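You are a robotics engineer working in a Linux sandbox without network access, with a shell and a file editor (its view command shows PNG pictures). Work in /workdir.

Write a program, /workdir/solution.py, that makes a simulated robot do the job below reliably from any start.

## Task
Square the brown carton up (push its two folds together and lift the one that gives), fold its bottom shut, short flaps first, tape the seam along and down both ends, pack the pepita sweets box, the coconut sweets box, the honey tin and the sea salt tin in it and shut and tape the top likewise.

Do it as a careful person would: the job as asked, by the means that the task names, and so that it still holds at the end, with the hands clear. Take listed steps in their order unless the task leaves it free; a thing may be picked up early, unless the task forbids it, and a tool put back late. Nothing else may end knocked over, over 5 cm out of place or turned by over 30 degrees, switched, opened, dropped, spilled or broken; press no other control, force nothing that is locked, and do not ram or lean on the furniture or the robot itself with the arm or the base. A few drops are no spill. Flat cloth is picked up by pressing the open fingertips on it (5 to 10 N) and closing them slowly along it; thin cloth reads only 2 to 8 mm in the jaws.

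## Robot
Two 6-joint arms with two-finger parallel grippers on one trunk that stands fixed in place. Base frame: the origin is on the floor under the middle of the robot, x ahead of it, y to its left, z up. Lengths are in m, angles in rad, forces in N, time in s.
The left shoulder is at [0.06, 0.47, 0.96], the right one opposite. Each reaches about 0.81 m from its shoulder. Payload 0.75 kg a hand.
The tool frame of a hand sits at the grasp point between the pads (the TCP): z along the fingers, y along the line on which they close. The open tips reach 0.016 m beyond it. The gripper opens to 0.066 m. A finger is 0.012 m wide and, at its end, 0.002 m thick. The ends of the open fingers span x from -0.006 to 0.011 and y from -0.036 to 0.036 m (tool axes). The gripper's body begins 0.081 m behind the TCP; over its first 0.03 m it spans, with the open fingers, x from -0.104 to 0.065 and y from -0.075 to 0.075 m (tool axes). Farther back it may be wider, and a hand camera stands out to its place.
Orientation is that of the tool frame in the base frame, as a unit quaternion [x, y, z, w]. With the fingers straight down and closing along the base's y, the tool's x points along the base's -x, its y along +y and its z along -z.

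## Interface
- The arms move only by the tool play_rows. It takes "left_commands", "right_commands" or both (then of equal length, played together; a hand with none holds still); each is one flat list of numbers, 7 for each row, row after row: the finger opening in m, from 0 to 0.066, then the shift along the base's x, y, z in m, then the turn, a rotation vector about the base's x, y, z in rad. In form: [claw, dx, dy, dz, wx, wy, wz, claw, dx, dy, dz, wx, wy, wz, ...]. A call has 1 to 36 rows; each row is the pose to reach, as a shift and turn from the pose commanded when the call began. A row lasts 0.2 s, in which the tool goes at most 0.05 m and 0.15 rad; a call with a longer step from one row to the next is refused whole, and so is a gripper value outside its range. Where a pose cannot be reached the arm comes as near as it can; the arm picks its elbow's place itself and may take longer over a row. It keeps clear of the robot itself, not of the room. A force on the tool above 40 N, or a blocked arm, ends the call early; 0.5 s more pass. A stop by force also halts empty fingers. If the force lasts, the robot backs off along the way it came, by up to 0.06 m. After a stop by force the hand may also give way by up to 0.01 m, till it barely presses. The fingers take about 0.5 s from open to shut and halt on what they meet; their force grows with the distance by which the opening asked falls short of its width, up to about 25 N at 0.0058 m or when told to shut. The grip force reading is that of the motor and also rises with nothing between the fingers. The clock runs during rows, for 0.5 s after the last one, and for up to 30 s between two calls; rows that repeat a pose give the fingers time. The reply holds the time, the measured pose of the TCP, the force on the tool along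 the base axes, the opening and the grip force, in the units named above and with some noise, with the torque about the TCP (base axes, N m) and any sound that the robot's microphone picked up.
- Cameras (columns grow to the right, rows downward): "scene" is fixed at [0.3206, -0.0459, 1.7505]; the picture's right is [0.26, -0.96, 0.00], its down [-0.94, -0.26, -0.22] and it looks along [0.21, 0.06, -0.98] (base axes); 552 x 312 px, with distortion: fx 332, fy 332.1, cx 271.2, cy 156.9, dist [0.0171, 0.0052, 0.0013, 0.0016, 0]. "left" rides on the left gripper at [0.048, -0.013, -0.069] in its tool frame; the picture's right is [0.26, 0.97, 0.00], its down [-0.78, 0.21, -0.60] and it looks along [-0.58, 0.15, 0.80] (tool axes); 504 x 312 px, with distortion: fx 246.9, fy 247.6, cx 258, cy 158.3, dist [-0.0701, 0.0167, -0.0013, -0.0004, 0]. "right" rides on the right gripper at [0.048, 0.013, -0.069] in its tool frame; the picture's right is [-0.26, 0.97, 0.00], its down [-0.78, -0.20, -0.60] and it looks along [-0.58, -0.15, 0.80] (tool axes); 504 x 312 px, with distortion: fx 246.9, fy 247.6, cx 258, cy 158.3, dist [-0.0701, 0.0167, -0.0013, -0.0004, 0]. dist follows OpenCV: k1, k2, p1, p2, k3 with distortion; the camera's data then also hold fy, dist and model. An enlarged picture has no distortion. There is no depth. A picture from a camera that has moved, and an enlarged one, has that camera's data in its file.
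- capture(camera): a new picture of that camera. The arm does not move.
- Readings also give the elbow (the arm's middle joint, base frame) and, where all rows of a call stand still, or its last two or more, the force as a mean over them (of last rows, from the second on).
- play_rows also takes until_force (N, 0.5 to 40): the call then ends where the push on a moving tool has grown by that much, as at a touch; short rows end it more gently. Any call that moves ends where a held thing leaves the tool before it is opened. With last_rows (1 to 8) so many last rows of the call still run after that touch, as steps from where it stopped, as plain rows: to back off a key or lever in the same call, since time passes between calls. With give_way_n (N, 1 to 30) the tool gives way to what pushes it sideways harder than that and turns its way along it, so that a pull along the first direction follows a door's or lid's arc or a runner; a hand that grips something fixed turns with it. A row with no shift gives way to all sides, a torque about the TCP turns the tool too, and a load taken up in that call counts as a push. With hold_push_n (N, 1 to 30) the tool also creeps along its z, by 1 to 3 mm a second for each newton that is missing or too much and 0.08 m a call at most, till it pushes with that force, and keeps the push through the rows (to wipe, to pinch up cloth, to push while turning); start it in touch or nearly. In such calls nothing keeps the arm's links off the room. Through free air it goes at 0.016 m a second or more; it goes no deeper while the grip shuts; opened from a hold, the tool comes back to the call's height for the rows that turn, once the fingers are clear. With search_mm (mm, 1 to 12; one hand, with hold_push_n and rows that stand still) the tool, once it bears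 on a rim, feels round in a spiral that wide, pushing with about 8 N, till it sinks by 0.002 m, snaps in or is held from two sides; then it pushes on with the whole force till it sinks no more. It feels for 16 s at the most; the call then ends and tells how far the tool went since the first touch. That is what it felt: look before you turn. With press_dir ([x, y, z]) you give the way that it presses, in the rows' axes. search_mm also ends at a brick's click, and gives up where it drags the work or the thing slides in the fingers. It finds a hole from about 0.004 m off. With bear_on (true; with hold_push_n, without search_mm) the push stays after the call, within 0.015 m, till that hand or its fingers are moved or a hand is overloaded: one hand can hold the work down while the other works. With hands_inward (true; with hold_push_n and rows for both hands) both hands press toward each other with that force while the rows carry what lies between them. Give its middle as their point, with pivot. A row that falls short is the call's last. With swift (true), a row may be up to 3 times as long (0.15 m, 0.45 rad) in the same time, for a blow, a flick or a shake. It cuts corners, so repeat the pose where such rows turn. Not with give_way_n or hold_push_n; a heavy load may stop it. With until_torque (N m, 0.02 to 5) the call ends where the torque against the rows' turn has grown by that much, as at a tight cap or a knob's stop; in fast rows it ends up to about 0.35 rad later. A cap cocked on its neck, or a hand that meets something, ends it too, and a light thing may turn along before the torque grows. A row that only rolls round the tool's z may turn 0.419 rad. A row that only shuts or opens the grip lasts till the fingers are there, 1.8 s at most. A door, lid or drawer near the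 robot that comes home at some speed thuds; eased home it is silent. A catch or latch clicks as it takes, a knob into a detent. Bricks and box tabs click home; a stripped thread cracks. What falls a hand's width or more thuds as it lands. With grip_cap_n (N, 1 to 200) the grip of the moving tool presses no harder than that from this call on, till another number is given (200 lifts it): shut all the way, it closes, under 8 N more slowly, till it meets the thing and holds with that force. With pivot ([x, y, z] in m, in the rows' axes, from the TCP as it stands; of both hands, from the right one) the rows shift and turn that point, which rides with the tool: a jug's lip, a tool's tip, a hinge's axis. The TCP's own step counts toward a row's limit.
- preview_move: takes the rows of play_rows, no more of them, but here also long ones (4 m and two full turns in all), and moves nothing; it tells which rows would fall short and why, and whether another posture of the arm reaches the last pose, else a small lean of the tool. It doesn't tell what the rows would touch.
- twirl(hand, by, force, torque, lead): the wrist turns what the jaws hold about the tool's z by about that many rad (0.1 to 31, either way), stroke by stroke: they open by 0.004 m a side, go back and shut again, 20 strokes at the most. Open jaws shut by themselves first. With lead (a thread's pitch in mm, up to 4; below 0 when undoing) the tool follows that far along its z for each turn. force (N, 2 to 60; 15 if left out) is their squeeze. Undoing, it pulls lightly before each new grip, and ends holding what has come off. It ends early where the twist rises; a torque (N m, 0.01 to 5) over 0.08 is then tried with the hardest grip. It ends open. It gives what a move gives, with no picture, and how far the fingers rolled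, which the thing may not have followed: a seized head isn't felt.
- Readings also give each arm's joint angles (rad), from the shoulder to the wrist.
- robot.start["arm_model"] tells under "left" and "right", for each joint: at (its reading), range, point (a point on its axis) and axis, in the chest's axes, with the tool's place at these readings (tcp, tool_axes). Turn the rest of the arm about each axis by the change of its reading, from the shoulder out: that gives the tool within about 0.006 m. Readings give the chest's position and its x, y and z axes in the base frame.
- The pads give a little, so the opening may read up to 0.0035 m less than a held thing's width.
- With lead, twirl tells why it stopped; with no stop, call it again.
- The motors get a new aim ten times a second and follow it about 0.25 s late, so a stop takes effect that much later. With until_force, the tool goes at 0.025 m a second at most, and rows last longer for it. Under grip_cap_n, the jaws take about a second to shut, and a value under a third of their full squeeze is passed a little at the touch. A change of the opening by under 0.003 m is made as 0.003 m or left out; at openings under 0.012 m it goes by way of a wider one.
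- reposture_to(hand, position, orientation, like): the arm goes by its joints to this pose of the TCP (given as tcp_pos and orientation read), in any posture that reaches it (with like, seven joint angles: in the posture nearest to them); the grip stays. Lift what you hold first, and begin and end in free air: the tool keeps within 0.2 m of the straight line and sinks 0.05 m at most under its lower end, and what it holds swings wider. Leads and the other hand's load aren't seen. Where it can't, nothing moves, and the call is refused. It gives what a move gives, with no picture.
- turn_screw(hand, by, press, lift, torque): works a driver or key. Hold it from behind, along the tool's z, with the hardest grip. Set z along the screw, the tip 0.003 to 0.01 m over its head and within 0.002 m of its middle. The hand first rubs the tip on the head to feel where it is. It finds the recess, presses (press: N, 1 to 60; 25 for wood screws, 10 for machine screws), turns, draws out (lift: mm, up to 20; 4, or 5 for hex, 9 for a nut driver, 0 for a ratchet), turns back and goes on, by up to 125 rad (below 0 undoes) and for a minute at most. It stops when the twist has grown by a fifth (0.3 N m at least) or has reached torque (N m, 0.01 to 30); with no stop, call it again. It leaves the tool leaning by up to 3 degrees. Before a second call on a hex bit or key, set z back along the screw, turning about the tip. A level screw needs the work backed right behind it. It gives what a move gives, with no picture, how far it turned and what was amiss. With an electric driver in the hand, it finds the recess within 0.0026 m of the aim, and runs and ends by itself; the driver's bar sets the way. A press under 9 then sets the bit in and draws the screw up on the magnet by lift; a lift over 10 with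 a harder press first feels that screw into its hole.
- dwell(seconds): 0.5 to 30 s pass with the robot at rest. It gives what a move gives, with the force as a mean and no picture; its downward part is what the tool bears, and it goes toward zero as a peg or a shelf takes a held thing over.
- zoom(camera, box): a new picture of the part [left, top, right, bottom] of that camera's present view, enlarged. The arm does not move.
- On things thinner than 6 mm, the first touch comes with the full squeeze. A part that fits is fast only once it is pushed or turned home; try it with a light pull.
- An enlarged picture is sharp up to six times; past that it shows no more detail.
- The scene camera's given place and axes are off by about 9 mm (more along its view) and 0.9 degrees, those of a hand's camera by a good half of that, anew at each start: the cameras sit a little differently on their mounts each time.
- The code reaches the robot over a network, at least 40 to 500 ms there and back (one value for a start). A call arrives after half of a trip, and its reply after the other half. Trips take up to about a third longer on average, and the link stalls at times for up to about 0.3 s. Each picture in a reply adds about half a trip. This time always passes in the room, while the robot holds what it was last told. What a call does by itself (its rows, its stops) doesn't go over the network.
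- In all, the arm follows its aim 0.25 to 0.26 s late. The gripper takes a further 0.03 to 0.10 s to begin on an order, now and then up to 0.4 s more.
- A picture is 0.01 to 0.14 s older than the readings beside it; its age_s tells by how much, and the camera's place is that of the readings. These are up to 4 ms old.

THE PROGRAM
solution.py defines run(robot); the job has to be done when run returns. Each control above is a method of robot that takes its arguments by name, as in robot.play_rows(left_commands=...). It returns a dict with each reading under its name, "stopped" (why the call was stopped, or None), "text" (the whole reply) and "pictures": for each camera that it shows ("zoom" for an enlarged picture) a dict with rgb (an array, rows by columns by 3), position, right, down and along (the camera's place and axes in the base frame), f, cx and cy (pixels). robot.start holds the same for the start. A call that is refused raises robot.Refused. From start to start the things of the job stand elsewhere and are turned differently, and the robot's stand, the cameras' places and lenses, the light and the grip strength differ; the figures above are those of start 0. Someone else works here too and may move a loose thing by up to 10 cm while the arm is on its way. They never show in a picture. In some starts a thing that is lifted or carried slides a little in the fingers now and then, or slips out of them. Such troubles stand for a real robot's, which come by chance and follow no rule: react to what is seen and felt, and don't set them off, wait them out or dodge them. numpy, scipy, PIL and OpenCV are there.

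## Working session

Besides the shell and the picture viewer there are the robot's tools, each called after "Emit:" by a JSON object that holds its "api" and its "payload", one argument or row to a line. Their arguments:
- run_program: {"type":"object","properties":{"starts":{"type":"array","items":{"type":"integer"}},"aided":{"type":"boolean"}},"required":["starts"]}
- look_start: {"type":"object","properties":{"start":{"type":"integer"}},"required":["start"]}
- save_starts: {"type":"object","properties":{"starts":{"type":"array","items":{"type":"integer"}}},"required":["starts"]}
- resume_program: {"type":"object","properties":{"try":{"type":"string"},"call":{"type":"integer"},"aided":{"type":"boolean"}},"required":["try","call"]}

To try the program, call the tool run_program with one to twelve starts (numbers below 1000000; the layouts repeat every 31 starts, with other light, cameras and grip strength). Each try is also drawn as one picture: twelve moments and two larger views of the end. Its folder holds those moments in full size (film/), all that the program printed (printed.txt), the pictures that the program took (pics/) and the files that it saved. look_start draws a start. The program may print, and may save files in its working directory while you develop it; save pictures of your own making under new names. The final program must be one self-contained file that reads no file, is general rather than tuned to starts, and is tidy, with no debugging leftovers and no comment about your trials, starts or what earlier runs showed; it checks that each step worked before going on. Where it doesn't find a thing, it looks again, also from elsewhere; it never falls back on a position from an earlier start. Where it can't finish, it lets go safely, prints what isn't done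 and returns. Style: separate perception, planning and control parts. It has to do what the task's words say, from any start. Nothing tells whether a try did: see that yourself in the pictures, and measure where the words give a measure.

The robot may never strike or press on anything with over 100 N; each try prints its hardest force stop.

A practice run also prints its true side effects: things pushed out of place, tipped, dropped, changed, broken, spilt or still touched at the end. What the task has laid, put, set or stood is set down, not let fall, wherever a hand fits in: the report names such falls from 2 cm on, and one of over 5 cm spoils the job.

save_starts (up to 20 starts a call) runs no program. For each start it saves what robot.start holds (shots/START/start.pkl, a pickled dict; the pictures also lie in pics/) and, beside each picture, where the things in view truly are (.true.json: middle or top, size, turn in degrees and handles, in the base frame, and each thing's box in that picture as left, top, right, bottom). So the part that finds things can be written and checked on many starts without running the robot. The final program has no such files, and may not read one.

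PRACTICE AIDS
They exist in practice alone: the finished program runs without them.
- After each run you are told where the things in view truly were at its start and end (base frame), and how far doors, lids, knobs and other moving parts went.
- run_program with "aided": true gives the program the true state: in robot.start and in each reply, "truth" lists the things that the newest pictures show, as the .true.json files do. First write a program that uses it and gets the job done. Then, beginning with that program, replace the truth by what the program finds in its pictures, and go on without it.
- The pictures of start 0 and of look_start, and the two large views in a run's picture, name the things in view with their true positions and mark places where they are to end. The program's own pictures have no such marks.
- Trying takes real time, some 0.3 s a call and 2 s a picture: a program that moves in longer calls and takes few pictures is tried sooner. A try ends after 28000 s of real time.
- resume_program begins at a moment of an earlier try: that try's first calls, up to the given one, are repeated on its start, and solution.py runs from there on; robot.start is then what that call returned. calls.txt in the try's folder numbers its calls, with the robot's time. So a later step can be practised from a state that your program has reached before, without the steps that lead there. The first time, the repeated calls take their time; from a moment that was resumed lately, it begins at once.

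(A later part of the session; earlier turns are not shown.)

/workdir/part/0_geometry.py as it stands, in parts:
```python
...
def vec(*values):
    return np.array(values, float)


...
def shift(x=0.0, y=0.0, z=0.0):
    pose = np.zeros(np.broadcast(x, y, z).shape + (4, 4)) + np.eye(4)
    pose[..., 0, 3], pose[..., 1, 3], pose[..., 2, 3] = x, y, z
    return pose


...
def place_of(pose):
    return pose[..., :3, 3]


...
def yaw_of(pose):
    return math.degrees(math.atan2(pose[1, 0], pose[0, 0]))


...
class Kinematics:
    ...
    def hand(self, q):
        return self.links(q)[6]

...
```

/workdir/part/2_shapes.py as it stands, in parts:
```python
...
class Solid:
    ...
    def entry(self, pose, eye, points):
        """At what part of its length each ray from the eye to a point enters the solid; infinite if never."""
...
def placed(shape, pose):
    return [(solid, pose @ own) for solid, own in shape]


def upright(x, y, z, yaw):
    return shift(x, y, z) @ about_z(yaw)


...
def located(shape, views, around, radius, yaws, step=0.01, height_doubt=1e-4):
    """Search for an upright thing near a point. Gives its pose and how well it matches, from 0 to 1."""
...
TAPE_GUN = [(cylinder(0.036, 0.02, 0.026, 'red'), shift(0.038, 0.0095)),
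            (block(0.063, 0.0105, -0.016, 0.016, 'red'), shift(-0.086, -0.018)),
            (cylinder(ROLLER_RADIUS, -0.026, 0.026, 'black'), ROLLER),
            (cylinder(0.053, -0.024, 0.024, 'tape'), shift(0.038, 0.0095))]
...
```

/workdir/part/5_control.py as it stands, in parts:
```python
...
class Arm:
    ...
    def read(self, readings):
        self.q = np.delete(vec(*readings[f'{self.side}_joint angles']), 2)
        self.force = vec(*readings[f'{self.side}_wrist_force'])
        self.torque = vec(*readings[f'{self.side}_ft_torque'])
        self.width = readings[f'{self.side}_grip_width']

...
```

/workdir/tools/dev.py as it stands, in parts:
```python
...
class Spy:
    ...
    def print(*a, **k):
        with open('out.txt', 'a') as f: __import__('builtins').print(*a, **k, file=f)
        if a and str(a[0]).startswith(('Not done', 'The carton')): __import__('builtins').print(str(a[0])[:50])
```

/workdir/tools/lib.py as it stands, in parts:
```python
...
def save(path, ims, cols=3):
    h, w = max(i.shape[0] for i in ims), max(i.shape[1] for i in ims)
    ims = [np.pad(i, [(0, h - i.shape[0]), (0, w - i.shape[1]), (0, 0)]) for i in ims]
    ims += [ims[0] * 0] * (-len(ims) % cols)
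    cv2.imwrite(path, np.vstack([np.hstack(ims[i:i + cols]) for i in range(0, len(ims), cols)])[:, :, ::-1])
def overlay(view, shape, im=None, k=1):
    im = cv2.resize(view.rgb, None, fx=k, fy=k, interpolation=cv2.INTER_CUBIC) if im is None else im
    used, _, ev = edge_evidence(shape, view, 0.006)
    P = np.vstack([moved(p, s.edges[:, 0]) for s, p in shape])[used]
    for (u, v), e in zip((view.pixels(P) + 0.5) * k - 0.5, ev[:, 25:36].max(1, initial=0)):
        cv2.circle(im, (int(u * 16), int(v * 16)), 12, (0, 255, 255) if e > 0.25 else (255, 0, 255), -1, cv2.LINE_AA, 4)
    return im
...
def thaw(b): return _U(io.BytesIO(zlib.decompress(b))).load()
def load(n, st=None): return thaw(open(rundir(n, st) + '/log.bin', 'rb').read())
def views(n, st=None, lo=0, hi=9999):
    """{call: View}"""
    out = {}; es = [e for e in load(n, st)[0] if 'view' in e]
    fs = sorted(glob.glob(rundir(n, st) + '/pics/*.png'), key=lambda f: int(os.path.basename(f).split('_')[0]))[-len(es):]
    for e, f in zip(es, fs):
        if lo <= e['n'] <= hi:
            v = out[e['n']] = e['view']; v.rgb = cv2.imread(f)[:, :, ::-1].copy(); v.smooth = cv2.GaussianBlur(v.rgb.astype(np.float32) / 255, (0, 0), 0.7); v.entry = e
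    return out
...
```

Emit:
{"api": "run_program", "payload": {
  "starts": [10,39,33,48],
  "aided": true
}}

```text
start 10: the program ran to its end; ended at 1767 s after 1279 calls; force stops 0; side effects: none; picture: runs/090_start10/film.png
truly, at the start (base frame, m): brown carton middle [0.468, -0.113, 0.732], turned -84.0 degrees; pepita sweets box middle [0.472, 0.192, 0.753], turned 86.0 degrees; brown carton inside top [0.424, -0.118, 0.803], turned -84.0 degrees; coconut sweets box middle [0.569, 0.297, 0.758], turned 94.0 degrees; honey tin middle [0.568, 0.192, 0.759], turned 90.0 degrees; sea salt tin middle [0.473, 0.297, 0.759], turned 90.0 degrees; parts board middle [0.52, 0.242, 0.734], turned 90.0 degrees; brown carton left bottom flap middle [0.383, -0.092, 0.738], turned to 0.0 degrees (shut 90.0, open 0.0); brown carton front bottom flap middle [0.383, -0.123, 0.732], turned to 0.0 degrees (shut 90.0, open 0.0); brown carton left wall middle [0.465, -0.083, 0.738], turned to 2.0 degrees (shut 90.0, open 0.0); brown carton back bottom flap middle [0.398, -0.262, 0.741], turned to 0.0 degrees (shut 90.0, open 0.0); brown carton back wall middle [0.484, -0.252, 0.741], turned to 178.0 degrees (shut 90.0, open 0.0); brown carton left top flap middle [0.547, -0.074, 0.738], turned to 0.0 degrees (shut 90.0, open 0.0); brown carton front top flap middle [0.554, -0.104, 0.732], turned to 0.0 degrees (shut 90.0, open 0.0); brown carton back top flap middle [0.57, -0.243, 0.741], turned to 0.0 degrees (shut 90.0, open 0.0)
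truly, at the end (base frame, m): brown carton middle [0.495, -0.024, 0.782], turned -8.0 degrees; red tape gun middle [0.412, -0.556, 0.759], turned -176.0 degrees; brown carton back top flap middle [0.483, -0.131, 0.833], turned to 90.2 degrees (shut 90.0, open 0.0)
truly, parts that move: brown carton left bottom flap turns from 90 (shut) to 0 (open) degrees: 0 at the start, -0.1 to 97.7 on the way, 89.7 at the end; brown carton front bottom flap turns from 90 (shut) to 0 (open) degrees: 0 at the start, -2.1 to 90.3 on the way, 90 at the end; brown carton left wall turns from 90 (shut) to 0 (open) degrees: 2 at the start, 2 to 135 on the way, 88.8 at the end; brown carton back bottom flap turns from 90 (shut) to 0 (open) degrees: 0 at the start, -0.2 to 90.4 on the way, 90 at the end; brown carton back wall turns from 90 (shut) to 0 (open) degrees: 178 at the start, 45 to 178 on the way, 91.2 at the end; brown carton left top flap turns from 90 (shut) to 0 (open) degrees: 0 at the start, 0 to 146.7 on the way, 89.9 at the end; brown carton front top flap turns from 90 (shut) to 0 (open) degrees: 0 at the start, -1.6 to 90.3 on the way, 90.3 at the end; brown carton back top flap turns from 90 (shut) to 0 (open) degrees: 0 at the start, -5.3 to 90.3 on the way, 90.2 at the end
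Not done: put the tape gun back

start 39: the program ran to its end; ended at 1374 s after 1003 calls; force stops 0; side effects: none; picture: runs/090_start39/film.png
truly, at the start (base frame, m): brown carton middle [0.44, -0.21, 0.732], turned -90.0 degrees; pepita sweets box middle [0.508, 0.177, 0.753], turned -107.0 degrees; brown carton inside top [0.395, -0.21, 0.803], turned -90.0 degrees; coconut sweets box middle [0.391, 0.096, 0.758], turned -99.0 degrees; honey tin middle [0.414, 0.198, 0.759], turned -103.0 degrees; sea salt tin middle [0.485, 0.075, 0.759], turned -103.0 degrees; parts board middle [0.45, 0.139, 0.734], turned -103.0 degrees; brown carton left bottom flap middle [0.358, -0.18, 0.738], turned to 0.0 degrees (shut 90.0, open 0.0); brown carton front bottom flap middle [0.354, -0.21, 0.732], turned to 0.0 degrees (shut 90.0, open 0.0); brown carton left wall middle [0.44, -0.18, 0.738], turned to 2.0 degrees (shut 90.0, open 0.0); brown carton back bottom flap middle [0.354, -0.35, 0.741], turned to 0.0 degrees (shut 90.0, open 0.0); brown carton left top flap middle [0.522, -0.18, 0.738], turned to 0.0 degrees (shut 90.0, open 0.0); brown carton back wall middle [0.44, -0.35, 0.741], turned to 178.0 degrees (shut 90.0, open 0.0); brown carton front top flap middle [0.526, -0.21, 0.732], turned to 0.0 degrees (shut 90.0, open 0.0); brown carton back top flap middle [0.526, -0.35, 0.741], turned to 0.0 degrees (shut 90.0, open 0.0); carton leaflet middle [0.77, -0.18, 0.863], turned -90.0 degrees
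truly, at the end (base frame, m): brown carton middle [0.514, -0.028, 0.782], turned -11.0 degrees; red tape gun middle [0.479, -0.591, 0.759], turned -1.0 degrees
truly, parts that move: brown carton left bottom flap turns from 90 (shut) to 0 (open) degrees: 0 at the start, -0.2 to 96.4 on the way, 89.7 at the end; brown carton front bottom flap turns from 90 (shut) to 0 (open) degrees: 0 at the start, 0 to 90.3 on the way, 90 at the end; brown carton left wall turns from 90 (shut) to 0 (open) degrees: 2 at the start, 2 to 135 on the way, 87.7 at the end; brown carton back bottom flap turns from 90 (shut) to 0 (open) degrees: 0 at the start, 0 to 90.4 on the way, 90 at the end; brown carton left top flap turns from 90 (shut) to 0 (open) degrees: 0 at the start, 0 to 149.8 on the way, 89.9 at the end; brown carton back wall turns from 90 (shut) to 0 (open) degrees: 178 at the start, 45 to 178 on the way, 92.3 at the end; brown carton front top flap turns from 90 (shut) to 0 (open) degrees: 0 at the start, -0.5 to 90.3 on the way, 89.2 at the end; brown carton back top flap turns from 90 (shut) to 0 (open) degrees: 0 at the start, -4 to 90.4 on the way, 90.2 at the end
The carton is packed and taped shut.

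start 33: the program ran to its end; ended at 1373 s after 1037 calls; force stops 0; side effects: none; picture: runs/090_start33/film.png
truly, at the start (base frame, m): brown carton middle [0.492, -0.148, 0.732], turned -74.0 degrees; pepita sweets box middle [0.483, 0.167, 0.753], turned 88.0 degrees; brown carton inside top [0.449, -0.16, 0.803], turned -74.0 degrees; coconut sweets box middle [0.575, 0.276, 0.758], turned 96.0 degrees; honey tin middle [0.579, 0.171, 0.759], turned 92.0 degrees; sea salt tin middle [0.479, 0.272, 0.759], turned 92.0 degrees; brown carton left bottom flap middle [0.404, -0.142, 0.738], turned to 0.0 degrees (shut 90.0, open 0.0); brown carton front bottom flap middle [0.409, -0.172, 0.732], turned to 0.0 degrees (shut 90.0, open 0.0); brown carton left wall middle [0.483, -0.119, 0.738], turned to 2.0 degrees (shut 90.0, open 0.0); brown carton back bottom flap middle [0.449, -0.306, 0.741], turned to 0.0 degrees (shut 90.0, open 0.0); parts board middle [0.529, 0.219, 0.734], turned 92.0 degrees; brown carton back wall middle [0.531, -0.282, 0.741], turned to 178.0 degrees (shut 90.0, open 0.0); brown carton left top flap middle [0.563, -0.096, 0.738], turned to 0.0 degrees (shut 90.0, open 0.0); brown carton front top flap middle [0.575, -0.124, 0.732], turned to 0.0 degrees (shut 90.0, open 0.0); brown carton back top flap middle [0.614, -0.258, 0.741], turned to 0.0 degrees (shut 90.0, open 0.0); red tape gun middle [0.566, -0.48, 0.759], turned 1.0 degrees
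truly, at the end (base frame, m): brown carton middle [0.492, -0.036, 0.782], turned -10.0 degrees; brown carton back top flap middle [0.479, -0.143, 0.833], turned to 90.3 degrees (shut 90.0, open 0.0)
truly, parts that move: brown carton left bottom flap turns from 90 (shut) to 0 (open) degrees: 0 at the start, -0.2 to 98.6 on the way, 89.7 at the end; brown carton front bottom flap turns from 90 (shut) to 0 (open) degrees: 0 at the start, -2.1 to 90.5 on the way, 90 at the end; brown carton left wall turns from 90 (shut) to 0 (open) degrees: 2 at the start, 2 to 135 on the way, 87.2 at the end; brown carton back bottom flap turns from 90 (shut) to 0 (open) degrees: 0 at the start, 0 to 90.4 on the way, 90 at the end; brown carton back wall turns from 90 (shut) to 0 (open) degrees: 178 at the start, 45 to 178 on the way, 92.8 at the end; brown carton left top flap turns from 90 (shut) to 0 (open) degrees: 0 at the start, 0 to 149.6 on the way, 89.9 at the end; brown carton front top flap turns from 90 (shut) to 0 (open) degrees: 0 at the start, -0.8 to 90.3 on the way, 90 at the end; brown carton back top flap turns from 90 (shut) to 0 (open) degrees: 0 at the start, -4.4 to 90.3 on the way, 90.3 at the end
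The carton is packed and taped shut.

start 48: the program did not end by itself; ended at 1317 s after 986 calls; force stops 0; side effects: pc gun is still touched; pepita sweets box was let fall 3 cm into its place; picture: runs/090_start48/film.png
truly, at the start (base frame, m): brown carton middle [0.518, -0.129, 0.732], turned -97.0 degrees; pepita sweets box middle [0.486, 0.239, 0.753], turned -34.0 degrees; brown carton inside top [0.474, -0.123, 0.803], turned -97.0 degrees; coconut sweets box middle [0.529, 0.103, 0.758], turned -26.0 degrees; honey tin middle [0.438, 0.156, 0.759], turned -30.0 degrees; sea salt tin middle [0.577, 0.186, 0.759], turned -30.0 degrees; parts board middle [0.505, 0.172, 0.734], turned -30.0 degrees; brown carton back bottom flap middle [0.415, -0.257, 0.741], turned to 0.0 degrees (shut 90.0, open 0.0); brown carton front bottom flap middle [0.433, -0.118, 0.732], turned to 0.0 degrees (shut 90.0, open 0.0); brown carton left bottom flap middle [0.441, -0.089, 0.738], turned to 0.0 degrees (shut 90.0, open 0.0); brown carton back wall middle [0.501, -0.268, 0.741], turned to 178.0 degrees (shut 90.0, open 0.0); brown carton left wall middle [0.522, -0.099, 0.738], turned to 2.0 degrees (shut 90.0, open 0.0); brown carton back top flap middle [0.586, -0.279, 0.741], turned to 0.0 degrees (shut 90.0, open 0.0); brown carton left top flap middle [0.604, -0.11, 0.738], turned to 0.0 degrees (shut 90.0, open 0.0); brown carton front top flap middle [0.604, -0.14, 0.732], turned to 0.0 degrees (shut 90.0, open 0.0)
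truly, at the end (base frame, m): brown carton middle [0.547, -0.036, 0.782], turned -17.0 degrees; red tape gun middle [0.543, -0.746, 0.979], turned -31.0 degrees; brown carton front top flap middle [0.537, -0.07, 0.833], turned to 90.3 degrees (shut 90.0, open 0.0); brown carton left top flap middle [0.467, -0.085, 0.829], turned to 90.0 degrees (shut 90.0, open 0.0); brown carton back top flap middle [0.522, -0.141, 0.833], turned to 90.3 degrees (shut 90.0, open 0.0); brown carton right top flap middle [0.592, -0.127, 0.829], turned to 90.0 degrees (shut 90.0, open 0.0); brown carton left wall middle [0.432, -0.076, 0.782], turned to 87.3 degrees (shut 90.0, open 0.0); brown carton back wall middle [0.512, -0.175, 0.782], turned to 92.7 degrees (shut 90.0, open 0.0); brown carton right wall middle [0.627, -0.136, 0.782], turned to 87.3 degrees (shut 90.0, open 0.0); parts board middle [0.505, 0.172, 0.734], turned -30.0 degrees; carton leaflet middle [0.864, -0.115, 0.863], turned -82.0 degrees
truly, parts that move: brown carton back bottom flap turns from 90 (shut) to 0 (open) degrees: 0 at the start, -0.4 to 90.4 on the way, 90 at the end; brown carton front bottom flap turns from 90 (shut) to 0 (open) degrees: 0 at the start, -0.6 to 90.4 on the way, 90 at the end; brown carton left bottom flap turns from 90 (shut) to 0 (open) degrees: 0 at the start, -0.2 to 99.7 on the way, 89.7 at the end; brown carton back wall turns from 90 (shut) to 0 (open) degrees: 178 at the start, 45 to 178 on the way, 92.7 at the end; brown carton left wall turns from 90 (shut) to 0 (open) degrees: 2 at the start, 2 to 135 on the way, 87.3 at the end; brown carton back top flap turns from 90 (shut) to 0 (open) degrees: 0 at the start, -8.4 to 90.4 on the way, 90.3 at the end; brown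 carton left top flap turns from 90 (shut) to 0 (open) degrees: 0 at the start, 0 to 149.8 on the way, 90 at the end; brown carton front top flap turns from 90 (shut) to 0 (open) degrees: 0 at the start, -0.6 to 90.3 on the way, 90.3 at the end
```

```bash
cd /workdir; cat > tools/sum <<'E'
#!/bin/bash
# sum RUN START... -- setbacks and taping lines
r=$(printf %03d $1); shift
for s in "$@"; do echo "== $s"; grep -E "SETBACK|flat [23]|fallen|Error|Trace|File|^calls" /workdir/runs/${r}_start$s/out.txt | grep -v "nip_near_flap:[0-9]*>grip" | sed -E 's/attempt:[0-9]+>//; s/\[sw(-?[0-9.]+) [^]]*\]\]/<\1>/g; s/[0-9]+ SETBACK the tape gun is not to be seen in the hand.*gun_slide>gun_give//; s/; the commanded pose is now the measured one//' | cut -c1-400; done
E
chmod +x tools/sum; tools/sum 90 10 39 33 48; tail -5 runs/090_start48/out.txt | cut -c1-300; tail -3 runs/090_start48/printed.txt; tail -3 runs/090_start48/calls.txt
```

```text
== 10
m35 f32 f36 f41 slide 20 flat 24.0 <3.9> <5.1> 4.9/13 5.1/14r 5.4/15 FS<6.4> 4.9/14r 5.6/15 | <9.1> 8.3/7Sr 8.7/8r 8.8/8r | 8.6/9 8.8/12r 8.5/12 <5.5> 8.5/7r 8.9/10r 8.0/10r | <3.1> 5.6/-5Srr 5.4/-7r 5.3/-8r | 4.9/-9 5.0/-13S slide 20 
slide 0 423 SETBACK the strip of tape is not whole seal:2494>tape_seam:2363
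m31 f57 slide 17 flat 24.0 <5.9> <6.2> <7.6> 4.9/13 4.7/16r 5.2/16r | <8.2> 8.1/5r 8.1/6r 8.6/8r | 8.2/11 8.5/12r 8.3/12r 8.9/14r | <6.0> 5.7/-9r 5.9/-10r 5.7/-11r | 5.2/-12 4.9/-15S slide 10 
m41 f52 slide 0 flat 24.0 <6.5> <7.0> <8.5> 4.9/13r 5.1/16Sr 5.1/16r | <10.9> 8.4/9r 8.1/9r 8.5/10r | 8.1/11 9.1/13r 8.4/13r 8.6/13r | <11.1> 5.7/-5 5.9/-6 <4.8> <5.3> 6.3/-9r 6.2/-10 5.8/-11r | 5.3/-12r 5.0/-15S slide 14 
f44 f53 f20 f54 1222 SETBACK the right hand cannot reach put_gun_back:2427>slide_gun:2161>grasp:2094>move>postures_along
1224 SETBACK the right hand cannot reach withdraw:2079>move>postures_along
f51 1234 SETBACK the right hand cannot reach put_gun_back:2427>slide_gun:2161>grasp:2094>move>postures_along
1236 SETBACK the right hand cannot reach withdraw:2079>move>postures_along
f48 1246 SETBACK the right hand cannot reach put_gun_back:2427>slide_gun:2161>grasp:2094>move>postures_along
1248 SETBACK the right hand cannot reach withdraw:2079>move>postures_along
f46 1258 SETBACK the right hand cannot reach put_gun_back:2427>slide_gun:2161>grasp:2094>move>postures_along
1260 SETBACK the right hand cannot reach withdraw:2079>move>postures_along
f47 1270 SETBACK the right hand cannot reach put_gun_back:2427>slide_gun:2161>grasp:2094>move>postures_along
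1272 SETBACK the right hand cannot reach withdraw:2079>move>postures_along
calls 1279 t 1767.1
== 39
m40 f58 slide 4 flat 24.0 <3.7> <4.1> 5.1/11 5.3/13r 5.5/13r | <6.5> 8.2/2r 8.0/3r 8.8/4r | 8.6/5 8.5/5r 8.4/5r 8.9/6r | <5.0> 5.3/-3r 5.4/-4 5.2/-8r | 5.1/-9 4.9/-12S slide 15 
m38 f55 slide 6 flat 24.0 <4.0> <4.7> 4.5/11rSrSr 5.4/15SrSr 5.8/15r | <9.0> 8.0/4r 8.9/5r 8.9/6r | 8.4/7 8.1/7r 8.1/7r 8.1/7r | <7.6> 5.6/-5rr 5.6/-5r 5.1/-6r | 5.0/-8Sr 5.3/-14S slide 19 
calls 1003 t 1374.2
== 33
m36 f62 slide 0 flat 24.0 <2.1> <4.1> 5.8/2 6.3/4r 5.3/5r | <3.0> 9.3/1r 9.8/1r 8.6/2r | 9.7/2 9.2/4r 9.1/4r 8.7/4r | <1.4> 5.3/0r 5.5/-1 5.7/-2r | 5.7/-3 5.1/-4S slide 0 
m41 f61 slide 0 flat 24.0 <2.3> <3.0> 5.8/3r 6.1/5Sr 5.5/5r | <5.6> 9.5/2r 9.4/3r 8.5/3r | 9.3/4 8.1/4r 8.7/4r 8.4/4r | <3.8> 5.4/-1r 5.7/-1 5.5/-2r | 5.6/-3Sr 5.2/-6S slide 0 
calls 1037 t 1372.5
== 48
231 SETBACK a flap has jammed seal:2491>fold_short_flaps:2303>nip_near_flap:2283>bear_down:2256
m39 f63 slide 0 flat 24.0 <0.1> <1.5> 5.3/3r 5.8/4r 5.4/4r | <0.8> 9.8/1r 8.1/1r 8.0/1r | 9.4/2 8.7/2r 8.7/2r 8.6/2r | <-0.1> 5.5/-3rr 5.2/-4 6.1/-5r | 5.3/-6 4.9/-8S slide 4 
570 SETBACK the sea salt tin has been moved pack:2541>put_in:2523>carrying:2499>grasp:2096>confirm
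m42 f60 slide 0 flat 24.0 <-0.9> <2.2> 5.8/5r 5.2/5r 5.9/6r | <3.2> 8.9/1r 8.7/3r 8.3/3r | 8.8/4 8.6/5r 8.5/5r 8.3/5r | <2.2> 5.6/-1r 5.4/-3 6.0/-3 <-6.4> <-6.8> 6.0/-2r 5.8/-3 | 5.7/-5rSr 5.0/-6S slide 4 
824 nipped 0.0162 LTF=150 LW=87 RTF=42 [0 0 1] [-1  1  2] [-1  1 -2] [-1  2  5]
m40 834 t1125 nipped carton [ 0.52  -0.102  0.78 ] yaw -17.0 sk -3 fl [43  0 91  1] | true [ 0.546 -0.037  0.782] -17.0 LW=87 RTF=42
872 locked FTF=87 LW=87 RTF=94 [-2  2  6] [0 0 1] [ 0 -1  2] [ 1  1 -1]
889 held FTF=87 LW=87 [-1 -1 15] [ 2 -2  4] [-1 -1 -2] [ 0  1 -1]
m42 f60 slide 0 flat 24.0 [sw-0.9 -1 [ 1 -1  1]] [sw2.2 -2 [ 0 -1  1]] 5.8/5r 5.2/5r 5.9/6r | [sw3.2 1 [1 1 1]] 8.9/1r 8.7/3r 8.3/3r | 8.8/4 8.6/5r 8.5/5r 8.3/5r | [sw2.2 -0 [0 1 2]] 5.6/-1r 5.4/-3 6.0/-3 [sw-6.4 -0 [-1  1  4]] [sw-6.8 1 [-1  1  5]] 6.0/-2r 5.8/-3 | 5.7/-5rSr 5.0/-6S slide 4 
984 1314.2 s play_rows
985 1317.2 s play_rows
986 1317.3 s capture
```

```bash
cd /workdir; free -m; cat /sys/fs/cgroup/memory.max /sys/fs/cgroup/memory.peak /sys/fs/cgroup/memory.events 2>/dev/null; ls -la runs/090_start48 | head -12; cat runs/090_start48/printed.txt | tail -5; ls runs/090_start48/pics | wc -l; grep -n "low\|pepi" runs/090_start48/out.txt | cut -c1-200 | tail -8; cat > /tmp/a.py <<'E'
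exec(open('/workdir/tools/lib.py').read())
log, marks = load(90, 10)
last = None
for e in log:
    if e['n'] > 1120 or e['n'] < 100:
        t = [(t.get('centre'), t.get('yaw')) for t in e.get('truth', []) if 'gun' in t['name']]
        if t and t != last and e['n'] < 1225: print(e['n'], e['where'][-50:], t, e.get('right_grip_width')); last = t
job = thaw(marks[max(marks)])[0]; print(place_of(job.gun_home), yaw_of(job.gun_home))
E
python3 /tmp/a.py
```

```text
               total        used        free      shared  buff/cache   available
Mem:            3984         281        3788          13          78        3703
Swap:              0           0           0
total 1644
drwxr-xr-x   4 agent agent    4096 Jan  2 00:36 .
drwxr-xr-x 130 agent agent    4096 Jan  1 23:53 ..
-rw-r--r--   1 agent agent   21076 Jan  1  1970 calls.txt
drwxr-xr-x   2 agent agent    4096 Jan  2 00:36 film
-rw-r--r--   1 agent agent 1474555 Jan  1  1970 film.png
-rw-r--r--   1 agent agent    5109 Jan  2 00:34 out.txt
drwxr-xr-x   2 agent agent   20480 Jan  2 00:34 pics
-rw-r--r--   1 agent agent       0 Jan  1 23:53 printed.txt
-rw-r--r--   1 agent agent  135582 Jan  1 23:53 solution.py
442
22:f75 f72 527 low 0.0531 LW=87 [1 0 0] [-1 -1  0] [ 0  0 -1] [ 0  0 -1]
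29:m43 f67 f69 609 low 0.0528 LW=87 [0 0 1] [-1 -1  5] [-2  0 -1] [ 1 -1 -1]
33:f76 f70 667 low 0.0493 LW=87 [-1  0  0] [1 0 1] [-3 -1  2] [0 1 1]
37:f78 f70 723 low 0.0473 KTF=-3 LW=87 [1 0 1] [-3 -1  2] [-3 -3 10] [1 2 6]
38:723 pepi [-37  18  49] -90 seen [-37 300   0]
39:m40 packed 0.65 733 pepi [-42  21  22] -89 seen [-45  21   9]
47 t:2066>look_around:2126>survey>hand_view>go>travel [([0.584, -0.508, 0.759], 5.0)] 0.0661
1121 am:2352>use_gun:2383>lay_tape:2415>roll>press>move [([0.372, -0.092, 0.979], -5.0)] 0.0213
1122 am:2352>use_gun:2383>lay_tape:2415>roll>press>move [([0.373, -0.093, 0.98], -4.0)] 0.0213
1123 am:2352>use_gun:2383>lay_tape:2415>roll>press>move [([0.346, -0.09, 0.98], -4.0)] 0.0213
1124 seam:2352>use_gun:2383>lay_tape:2416>roll_out>move [([0.303, -0.081, 0.959], -2.0)] 0.0205
1125 m:2352>use_gun:2383>lay_tape:2417>line_up>fly>move [([0.314, -0.077, 0.987], -4.0)] 0.0201
1126 m:2352>use_gun:2383>lay_tape:2417>line_up>fly>move [([0.274, -0.073, 0.975], -5.0)] 0.0201
1127 m:2352>use_gun:2383>lay_tape:2417>line_up>fly>move [([0.259, -0.073, 0.935], -3.0)] 0.0201
1128 m:2352>use_gun:2383>lay_tape:2417>line_up>fly>move [([0.263, -0.075, 0.934], -3.0)] 0.0201
1130 m:2352>use_gun:2383>lay_tape:2417>line_up>fly>move [([0.263, -0.075, 0.933], -3.0)] 0.0201
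1131 am:2352>use_gun:2383>lay_tape:2418>roll>press>move [([0.271, -0.077, 0.935], -9.0)] 0.0205
1132 am:2352>use_gun:2383>lay_tape:2418>roll>press>move [([0.272, -0.077, 0.936], -10.0)] 0.0209
1133 am:2352>use_gun:2383>lay_tape:2418>roll>press>move [([0.273, -0.077, 0.936], -10.0)] 0.0217
1134 am:2352>use_gun:2383>lay_tape:2418>roll>press>move [([0.273, -0.077, 0.937], -10.0)] 0.0224
1135 am:2352>use_gun:2383>lay_tape:2418>roll>press>move [([0.273, -0.076, 0.936], -10.0)] 0.0228
1136 am:2352>use_gun:2383>lay_tape:2418>roll>press>move [([0.277, -0.079, 0.934], -10.0)] 0.0228
1137 am:2352>use_gun:2383>lay_tape:2418>roll>press>move [([0.277, -0.078, 0.932], -10.0)] 0.0232
1138 2>use_gun:2383>lay_tape:2418>roll>line_up>fly>move [([0.258, -0.078, 0.925], -8.0)] 0.0232
1139 2>use_gun:2383>lay_tape:2418>roll>line_up>fly>move [([0.257, -0.078, 0.927], -8.0)] 0.0232
1141 2>use_gun:2383>lay_tape:2418>roll>line_up>fly>move [([0.254, -0.067, 0.928], -2.0)] 0.0232
1143 2>use_gun:2383>lay_tape:2418>roll>line_up>fly>move [([0.257, -0.069, 0.929], -3.0)] 0.0232
1144 am:2352>use_gun:2383>lay_tape:2418>roll>press>move [([0.281, -0.08, 0.929], -5.0)] 0.0232
1145 am:2352>use_gun:2383>lay_tape:2418>roll>press>move [([0.279, -0.07, 0.942], -5.0)] 0.0232
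1146 am:2352>use_gun:2383>lay_tape:2418>roll>press>move [([0.276, -0.068, 0.944], -4.0)] 0.0232
1147 am:2352>use_gun:2383>lay_tape:2418>roll>press>move [([0.274, -0.068, 0.942], -4.0)] 0.0232
1148 am:2352>use_gun:2383>lay_tape:2418>roll>press>move [([0.272, -0.069, 0.938], -3.0)] 0.0236
1149 am:2352>use_gun:2383>lay_tape:2418>roll>press>move [([0.271, -0.07, 0.936], -3.0)] 0.0236
1150 am:2352>use_gun:2383>lay_tape:2418>roll>press>move [([0.276, -0.072, 0.934], -3.0)] 0.0236
1151 am:2352>use_gun:2383>lay_tape:2418>roll>press>move [([0.276, -0.072, 0.933], -3.0)] 0.0236
1152 am:2352>use_gun:2383>lay_tape:2418>roll>press>move [([0.283, -0.07, 0.919], -3.0)] 0.0239
1153 am:2352>use_gun:2383>lay_tape:2418>roll>press>move [([0.283, -0.07, 0.918], -3.0)] 0.0239
1154 eam:2352>use_gun:2383>lay_tape:2419>cut>press>move [([0.29, -0.074, 0.913], -3.0)] 0.0239
1155 eam:2352>use_gun:2383>lay_tape:2419>cut>press>move [([0.29, -0.073, 0.912], -3.0)] 0.0239
1156 eam:2352>use_gun:2383>lay_tape:2419>cut>press>move [([0.323, -0.077, 0.929], -1.0)] 0.0239
1158 eam:2352>use_gun:2383>lay_tape:2419>cut>press>move [([0.323, -0.076, 0.93], -1.0)] 0.0247
1159 eam:2352>use_gun:2383>lay_tape:2419>cut>press>move [([0.324, -0.076, 0.93], -1.0)] 0.0258
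1160 tape_seam:2352>use_gun:2383>lay_tape:2420>fly>move [([0.312, -0.074, 0.934], 0.0)] 0.0205
1161 tape_seam:2352>use_gun:2383>lay_tape:2420>fly>move [([0.307, -0.076, 1.048], -1.0)] 0.0205
1162 pt:2066>seal:2494>tape_seam:2352>use_gun:2389>move [([0.308, -0.076, 1.048], -1.0)] 0.0205
1165 >use_gun:2390>put_gun_down:2397>bear_gun:2434>move [([0.574, -0.56, 0.977], -8.0)] 0.0194
1166 >use_gun:2390>put_gun_down:2397>bear_gun:2434>move [([0.624, -0.656, 0.966], -12.0)] 0.0194
1169 >use_gun:2390>put_gun_down:2399>bear_gun:2434>move [([0.626, -0.658, 0.915], -12.0)] 0.0194
1170 >use_gun:2390>put_gun_down:2400>bear_gun:2434>move [([0.567, -0.519, 0.77], -38.0)] 0.0186
1171 >use_gun:2390>put_gun_down:2401>bear_gun:2434>move [([0.63, -0.61, 0.761], 6.0)] 0.0186
1172 52>use_gun:2390>put_gun_down:2402>let_go:2106>grip [([0.63, -0.612, 0.759], 7.0)] 0.0498
1207 6>put_gun_back:2427>slide_gun:2161>grasp:2101>grip [([0.63, -0.613, 0.759], 7.0)] 0.0198
1208 attempt:2066>put_gun_back:2427>slide_gun:2162>move [([0.404, -0.546, 0.759], 179.0)] 0.0198
1209 attempt:2066>put_gun_back:2427>slide_gun:2162>move [([0.411, -0.556, 0.759], -176.0)] 0.0198
1210 >put_gun_back:2427>slide_gun:2163>let_go:2106>grip [([0.412, -0.556, 0.759], -176.0)] 0.0498
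[ 0.581  -0.5126  0.7608] 4.9062537282399505
```

```bash
cd /workdir; cat > /tmp/a.py <<'E'
exec(open('/workdir/tools/lib.py').read())
V = views(90, 10, 280, 1200)
ims = []
log, marks = load(90, 10)
for n, v in V.items():
    if 'find_gun' in v.entry['where']:
        t = [t for e in log if e['n'] <= n for t in e.get('truth', []) if 'gun' in t['name']][-1]
        g = upright(*t['centre'][:2], 0.7608, t['yaw']) @ shift(0.007, 0.003)
        print(n, t['centre'], t['yaw'])
        ims.append(overlay(v, placed(TAPE_GUN, g)))
save('/tmp/v.png', ims[:6] + ims[-3:], 3)
E
python3 /tmp/a.py; grep -n "^def located" -A42 part/1_perception.py; grep -n "COLOURS = " -A16 part/1_perception.py
```

```text
290 [0.584, -0.616, 0.759] 5.0
291 [0.584, -0.616, 0.759] 5.0
294 [0.584, -0.616, 0.759] 5.0
295 [0.584, -0.616, 0.759] 5.0
298 [0.584, -0.616, 0.759] 5.0
299 [0.584, -0.616, 0.759] 5.0
466 [0.604, -0.616, 0.759] 6.0
467 [0.604, -0.616, 0.759] 6.0
1058 [0.616, -0.614, 0.759] 6.0
1059 [0.616, -0.614, 0.759] 6.0
1190 [0.63, -0.612, 0.759] 7.0
1191 [0.63, -0.612, 0.759] 7.0
1194 [0.63, -0.612, 0.759] 7.0
1195 [0.63, -0.612, 0.759] 7.0
6:COLOURS = {
7-    'card': ((20, 44), (0.28, 0.75), (0.03, 1.1)),
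8-    'tape': ((20, 40), (0.61, 1.1), (0.1, 1.1)),
9-    'yellow': ((36, 54), (0.6, 1.1), (0.2, 1.1)),
10-    'lime': ((58, 110), (0.28, 1.1), (0.1, 1.1)),
11-    'blue': ((190, 235), (0.25, 1.1), (0.1, 1.1)),
12-    'pink': ((-30, 16), (0.16, 1.1), (0.1, 1.1)),
13-    'red': ((-12, 15), (0.45, 1.1), (0.1, 1.1)),
14-    'black': ((-200, 200), (-1, 2), (-1, 0.24)),
15-    'steel': ((-150, 60), (-1, 0.22), (0.2, 1.1)),
16-    'table': ((62, 170), (0.05, 0.34), (0.14, 1.1)),
17-}
18-
19-
20-def within(value, low, high, softness):
21-    return np.clip(np.minimum(value - low, high - value) / softness + 0.5, 0, 1)
22-
```

View /tmp/v.png

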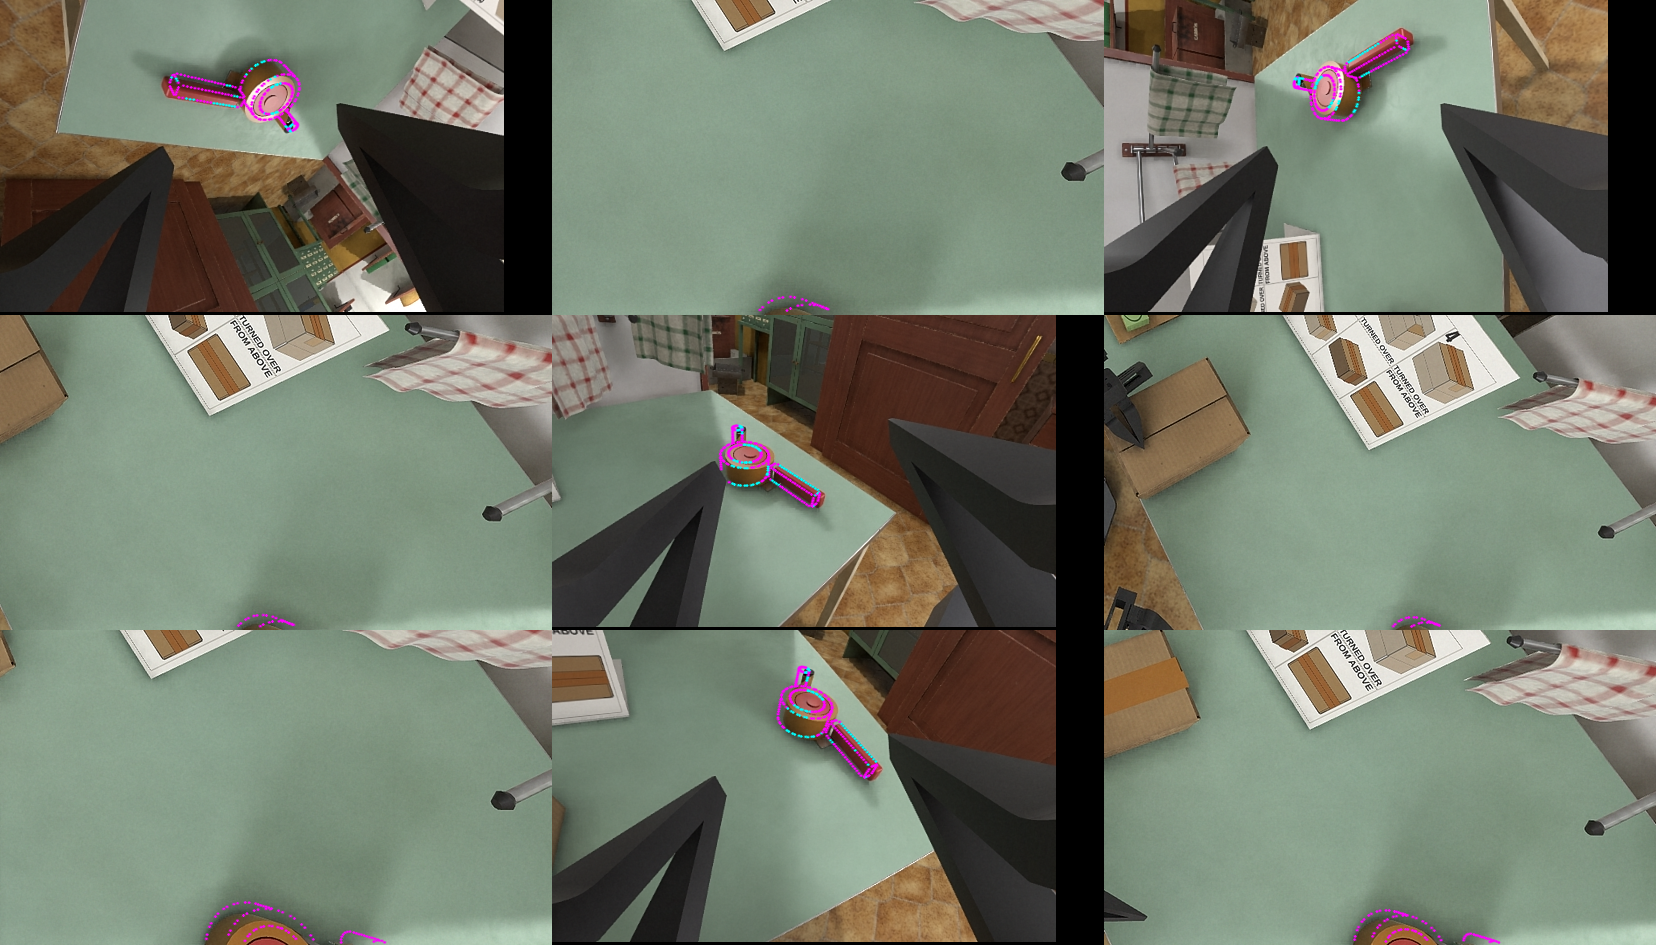

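```bash
cd /workdir; grep -n "^def located" -A50 part/*.py | cut -d- -f3- ; grep -n "^def slid" -A8 part/*.py | cut -d- -f3-; cat > /tmp/a.py <<'E'
exec(open('/workdir/tools/lib.py').read())
V = views(90, 10, 1185, 1206)
print([(n, v.entry['where'][-40:]) for n, v in V.items()])
for ns in ((1190, 1191), (1190, 1194, 1195)):
    for yaws in (range(0, 360, 10), range(-50, 51, 10)):
        pose, m = located(TAPE_GUN, [V[n] for n in ns], vec(0.62, -0.61, 0.7608), 0.12 + 0.08 * (len(ns) - 2), yaws)
        print(ns, place_of(pose), yaw_of(pose), m)
E
python3 /tmp/a.py
```

```text
    """Search for an upright thing near a point. Gives its pose and how well it matches, from 0 to 1."""
    offsets = np.arange(-round(radius / step), round(radius / step) + 1) * step
    tries = np.array(list(itertools.product(offsets, offsets, [0], yaws))) + np.r_[around, 0]
    votes = spotted(shape, upright(*tries.T), views)
    found, enough = [], 0.75 * votes.max()
    while not found or len(found) < 4 and votes.max() > enough:
        start = tries[votes.argmax()]
        votes[length((tries - start) / [0.03, 0.03, 1, 35]) < 1] = 0
        numbers, _, support = fitted(lambda values: placed(shape, upright(*values)), start,
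                                     (0.015, 0.015, height_doubt, 12 if len(yaws) > 1 else 0.01), views)
        edges = support[:, 0].sum() / (support[:, 1].sum() + 10)
        found.append((upright(*numbers), math.sqrt(edges * spotted(shape, upright(*numbers)[None], views)[0])))
    return max(found, key=lambda pose_and_match: pose_and_match[1])


def displacement(shape, views):
    """By how much a placed shape is seen to be shifted, and how well it matches there. What is hidden matches."""
    def fit(start):
        offset, _, support = fitted(lambda values: placed(shape, shift(*values)), start, (0.015, 0.015), views)
        return offset, (support[:, 0].sum() + 3) / (support[:, 1].sum() + 10)

    tries = np.array(list(itertools.product(np.linspace(-0.1, 0.1, 15), repeat=2)))
    here, elsewhere = fit((0, 0)), fit(tries[spotted(shape, shift(*tries.T), views).argmax()])
    return elsewhere if elsewhere[1] > 1.3 * here[1] and here[1] < 0.28 else here


# The carton's frame lies at its middle: x along the seam, y across it, z toward the end that is worked on.
HALF_LONG, HALF_WIDE, HALF_HIGH, CARD, FLAP = 0.102, 0.072, 0.0505, 0.0035, 0.07
FAR, LEFT, NEAR, RIGHT = range(4)
SHUT = (90,) * 4
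HINGES = [about_z(90 * i) @ (shift(HALF_WIDE, 0, HALF_HIGH) if i % 2 else shift(HALF_LONG, 0, HALF_HIGH - CARD))
          for i in range(4)]
WALLS = [block(CARD / 2, HALF_WIDE - 0.001, 2 * (CARD - HALF_HIGH), 0, 'card'),
         block(CARD / 2, HALF_LONG - 0.001, -2 * HALF_HIGH, 0, 'card')]
FLAPS = [block(CARD / 2, half - 0.0045, 0, FLAP, 'card') for half in (HALF_WIDE, HALF_LONG)]


class Carton(NamedTuple):
    """The opened carton: its pose, how far the flaps of its two ends are folded in, and how far it is off square."""

    pose: np.ndarray
    upper: tuple = (0, 0, 0, 0)
    lower: tuple = (0, 0, 0, 0)
    skew: float = 0.0

    @property
    def stands(self):
        return self.pose[2, 2] > 0.9

    @property
part/4_strokes.py:21:def slid(start, end, count=13):
    """Poses from one to another that is shifted and turned about the upright."""
    part = np.linspace(0, 1, count)
    return at(part[:, None] * place_of(end - start)) @ spun(start, 0, 0, part * yaw_of(end @ inverse(start)))


def in_fold(side, hold, wall=0.0, tilt=0.0, gap=0.0):
    """A hand's closed tips in its fold, with the right wall lifted by `wall` and the lowest one by `tilt`."""
    (pitch, lean, along), (wall, tilt, gap) = hold, np.broadcast_arrays(np.radians(wall), np.radians(tilt), gap)
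[(1186, 'm:2365>sees_tape>views_of>hand_view>view'), (1187, ':2365>sees_tape>views_of>scene_view>view'), (1190, 'nd_gun:2138>find>views_of>hand_view>view'), (1191, 'd_gun:2138>find>views_of>scene_view>view'), (1194, 'nd_gun:2138>find>views_of>hand_view>view'), (1195, 'd_gun:2138>find>views_of>scene_view>view'), (1202, '7>slide_gun:2161>grasp:2096>confirm>view'), (1203, ':2161>grasp:2096>confirm>scene_view>view')]
(1190, 1191) [ 0.6262 -0.6148  0.7608] 5.848688399430522 0.43771130368690064
(1190, 1191) [ 0.6262 -0.6148  0.7608] 5.848688399430522 0.43771130368690064
(1190, 1194, 1195) [ 0.4598 -0.6747  0.7608] -171.01233768012838 0.5291617604019453
(1190, 1194, 1195) [ 0.6265 -0.6157  0.7608] 6.528407983886567 0.4560260601961121
```

```bash
cd /workdir; sed -n 18,41p runs/090_start48/out.txt | cut -c1-170; grep -h " pepi \[" runs/08[3-9]*/out.txt runs/090*/out.txt | grep -v packed | cut -c1-40 | tr '\n' ';'; echo; grep -h -B1 " pepi \[" runs/08[3-9]*/out.txt runs/090*/out.txt | grep low | sed 's/.*low//' ; sed -n 297,312p part/4_strokes.py
```

```text
444 turned 0.1479 LW=87 [-1  9  0] [-3  0 -2] [-1 -9 -1] [-2  0 -1]
m39 458 t652 turn it over carton [ 0.424 -0.084  0.78 ] yaw 1.7 sk -3 fl [0 2 0 0] | true [ 0.426 -0.017  0.782] 2.0 LW=87
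m41 483 t681 moved carton [ 0.462 -0.303  0.78 ] yaw 15.0 sk -3 fl [ 0  2  0 -2] | true [ 0.447 -0.24   0.782] 15.0 LW=87
483 t681 move it to b carton [ 0.462 -0.303  0.78 ] yaw 15.0 sk -3 fl [ 0  2  0 -2] | true [ 0.447 -0.24   0.782] 15.0 LW=87
f75 f72 527 low 0.0531 LW=87 [1 0 0] [-1 -1  0] [ 0  0 -1] [ 0  0 -1]
527 hone [ 59 -35  44] 81 seen [-25 300   0]
m42 packed 0.65 537 hone [ 65 -34  28] 79 seen [ 61 -33   9]
537 t751 pack the hon carton [ 0.462 -0.303  0.78 ] yaw 14.9 sk -3 fl [ 0  0  0 -1] | true [ 0.447 -0.239  0.782] 15.0 LW=87
f66 f68 confirm sea salt tin [65.602 26.959] 0.6454829879263245
570 SETBACK the sea salt tin has been moved attempt:2066>pack:2541>put_in:2523>carrying:2499>grasp:2096>confirm
Setback: the sea salt tin has been moved
m43 f67 f69 609 low 0.0528 LW=87 [0 0 1] [-1 -1  5] [-2  0 -1] [ 1 -1 -1]
609 sea  [59 27 41] 38 seen [ 47 310   0]
m41 packed 0.76 619 sea  [66 27 28] 40 seen [61 28  8]
619 t854 pack the sea carton [ 0.462 -0.303  0.78 ] yaw 14.6 sk -3 fl [ 0  0  0 -1] | true [ 0.447 -0.239  0.782] 15.0 LW=87
f76 f70 667 low 0.0493 LW=87 [-1  0  0] [1 0 1] [-3 -1  2] [0 1 1]
667 coco [20 21 41] 89 seen [-22 300   0]
m40 packed 0.55 677 coco [13 21 26] -89 seen [ 8 21  8]
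677 t930 pack the coc carton [ 0.466 -0.3    0.78 ] yaw 13.4 sk -3 fl [ 0  0  0 -1] | true [ 0.454 -0.236  0.782] 13.0 LW=87
f78 f70 723 low 0.0473 KTF=-3 LW=87 [1 0 1] [-3 -1  2] [-3 -3 10] [1 2 6]
723 pepi [-37  18  49] -90 seen [-37 300   0]
m40 packed 0.65 733 pepi [-42  21  22] -89 seen [-45  21   9]
733 t1001 pack the pep carton [ 0.468 -0.299  0.78 ] yaw 13.1 sk -3 fl [0 0 0 0] | true [ 0.456 -0.235  0.782] 13.0 LW=87
m39 m38 763 t1041 moved carton [ 0.516 -0.1    0.78 ] yaw -12.5 sk -3 fl [1 1 1 0] | true [ 0.537 -0.034  0.782] -13.0 LW=87
700 pepi [-43  23  39] -90 seen [-28 287;658 pepi [-43  21  41] -89 seen [-39 277;684 pepi [-39  22  43] -89 seen [ -9 288;783 pepi [-42  24  42] 89 seen [-12 298 ;850 pepi [-36  17  47] -90 seen [-31 231;680 pepi [-43  21  40] -89 seen [-19 288;669 pepi [-42  21  44] 89 seen [-25 296 ;727 pepi [-40  21  41] -89 seen [-70 248;675 pepi [-39  18  41] -89 seen [ -2 287;856 pepi [-45  21  38] -90 seen [ -8 294;726 pepi [-40  20  43] -89 seen [ -2 292;676 pepi [-42  19  39] -88 seen [ 17 290;723 pepi [-37  18  49] -90 seen [-37 300;
 0.0471 FBF=88 LW=89 [1 0 0] [-4  1 -1] [-4 -2  7] [0 1 1]
 0.0473 KTF=-4 LW=88 [0 0 0] [-3  1  2] [-4  0  4] [-1  2  0]
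 0.0473 KTF=-3 LW=87 [0 0 0] [-2  2 -1] [-8  0 12] [-2  3  3]
 0.0473 KTF=-3 LW=87 [ 0 -1  0] [-2  0  1] [-6  2  6] [-1  3  1]
 0.0471 KTF=-4 LW=88 [ 0 -1  0] [-1  0  0] [-1 -5 12] [3 1 5]
 0.0471 KTF=-3 FBF=89 LW=88 [0 1 1] [0 0 0] [-6 -2  8] [-1  3  3]
 0.0473 KTF=-3 LW=87 [ 1 -1  0] [-2  0  1] [1 1 4] [2 1 0]
 0.0472 KTF=-4 LW=87 [1 0 0] [-2  2  0] [-5 -1 11] [0 3 3]
 0.0472 KTF=-3 LW=87 [0 0 1] [-3  0  0] [-4  1 10] [-1  3  3]
 0.0475 KTF=-5 LW=89 [-1  0  0] [-2  2  1] [-1  1  2] [-1  1  0]
 0.0472 KTF=-4 LW=87 [0 0 0] [-3 -1  0] [-4  1 11] [0 3 4]
 0.0473 KTF=-4 LW=88 [0 0 0] [-2  1  0] [-3  1  3] [ 2 -2  0]
 0.0473 KTF=-3 LW=87 [1 0 1] [-3 -1  2] [-3 -3 10] [1 2 6]
# The low box goes to the near end, where the flap is bent far in.
SLOTS = {
    'honey tin': Slot(shift(z=0.031) @ aimed(0, 64), upright(0.053, -0.036, 0.053, 21) @ about_y(-15) @ aimed(-90, 58)),
    'sea salt tin': Slot(shift(z=0.031) @ aimed(0, 67), upright(0.052, 0.031, 0.052, -26) @ about_y(-15) @ aimed(90, 57)),
    'coconut sweets box': Slot(shift(0.012, 0, 0.029) @ aimed(0, 67), shift(0.014, 0.034, 0.047) @ aimed(90, 67), 0.014),
    'pepita sweets box': Slot(shift(0.022, 0, 0.019) @ aimed(0, 74), upright(-0.043, 0.038, 0.048, 4) @ about_y(15) @ aimed(90, 59)),
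}


def holds_on(name):
    """The ways for a hand to hold one of the goods firmly, in that thing's frame."""
    middle = raised(at(GOODS[name].corners.mean(0)), 0.002)
    return [middle @ aimed(0, pitch, roll) for roll in (0, 180) for pitch in (75, 60, 48)]


def alike(name, pose):
```

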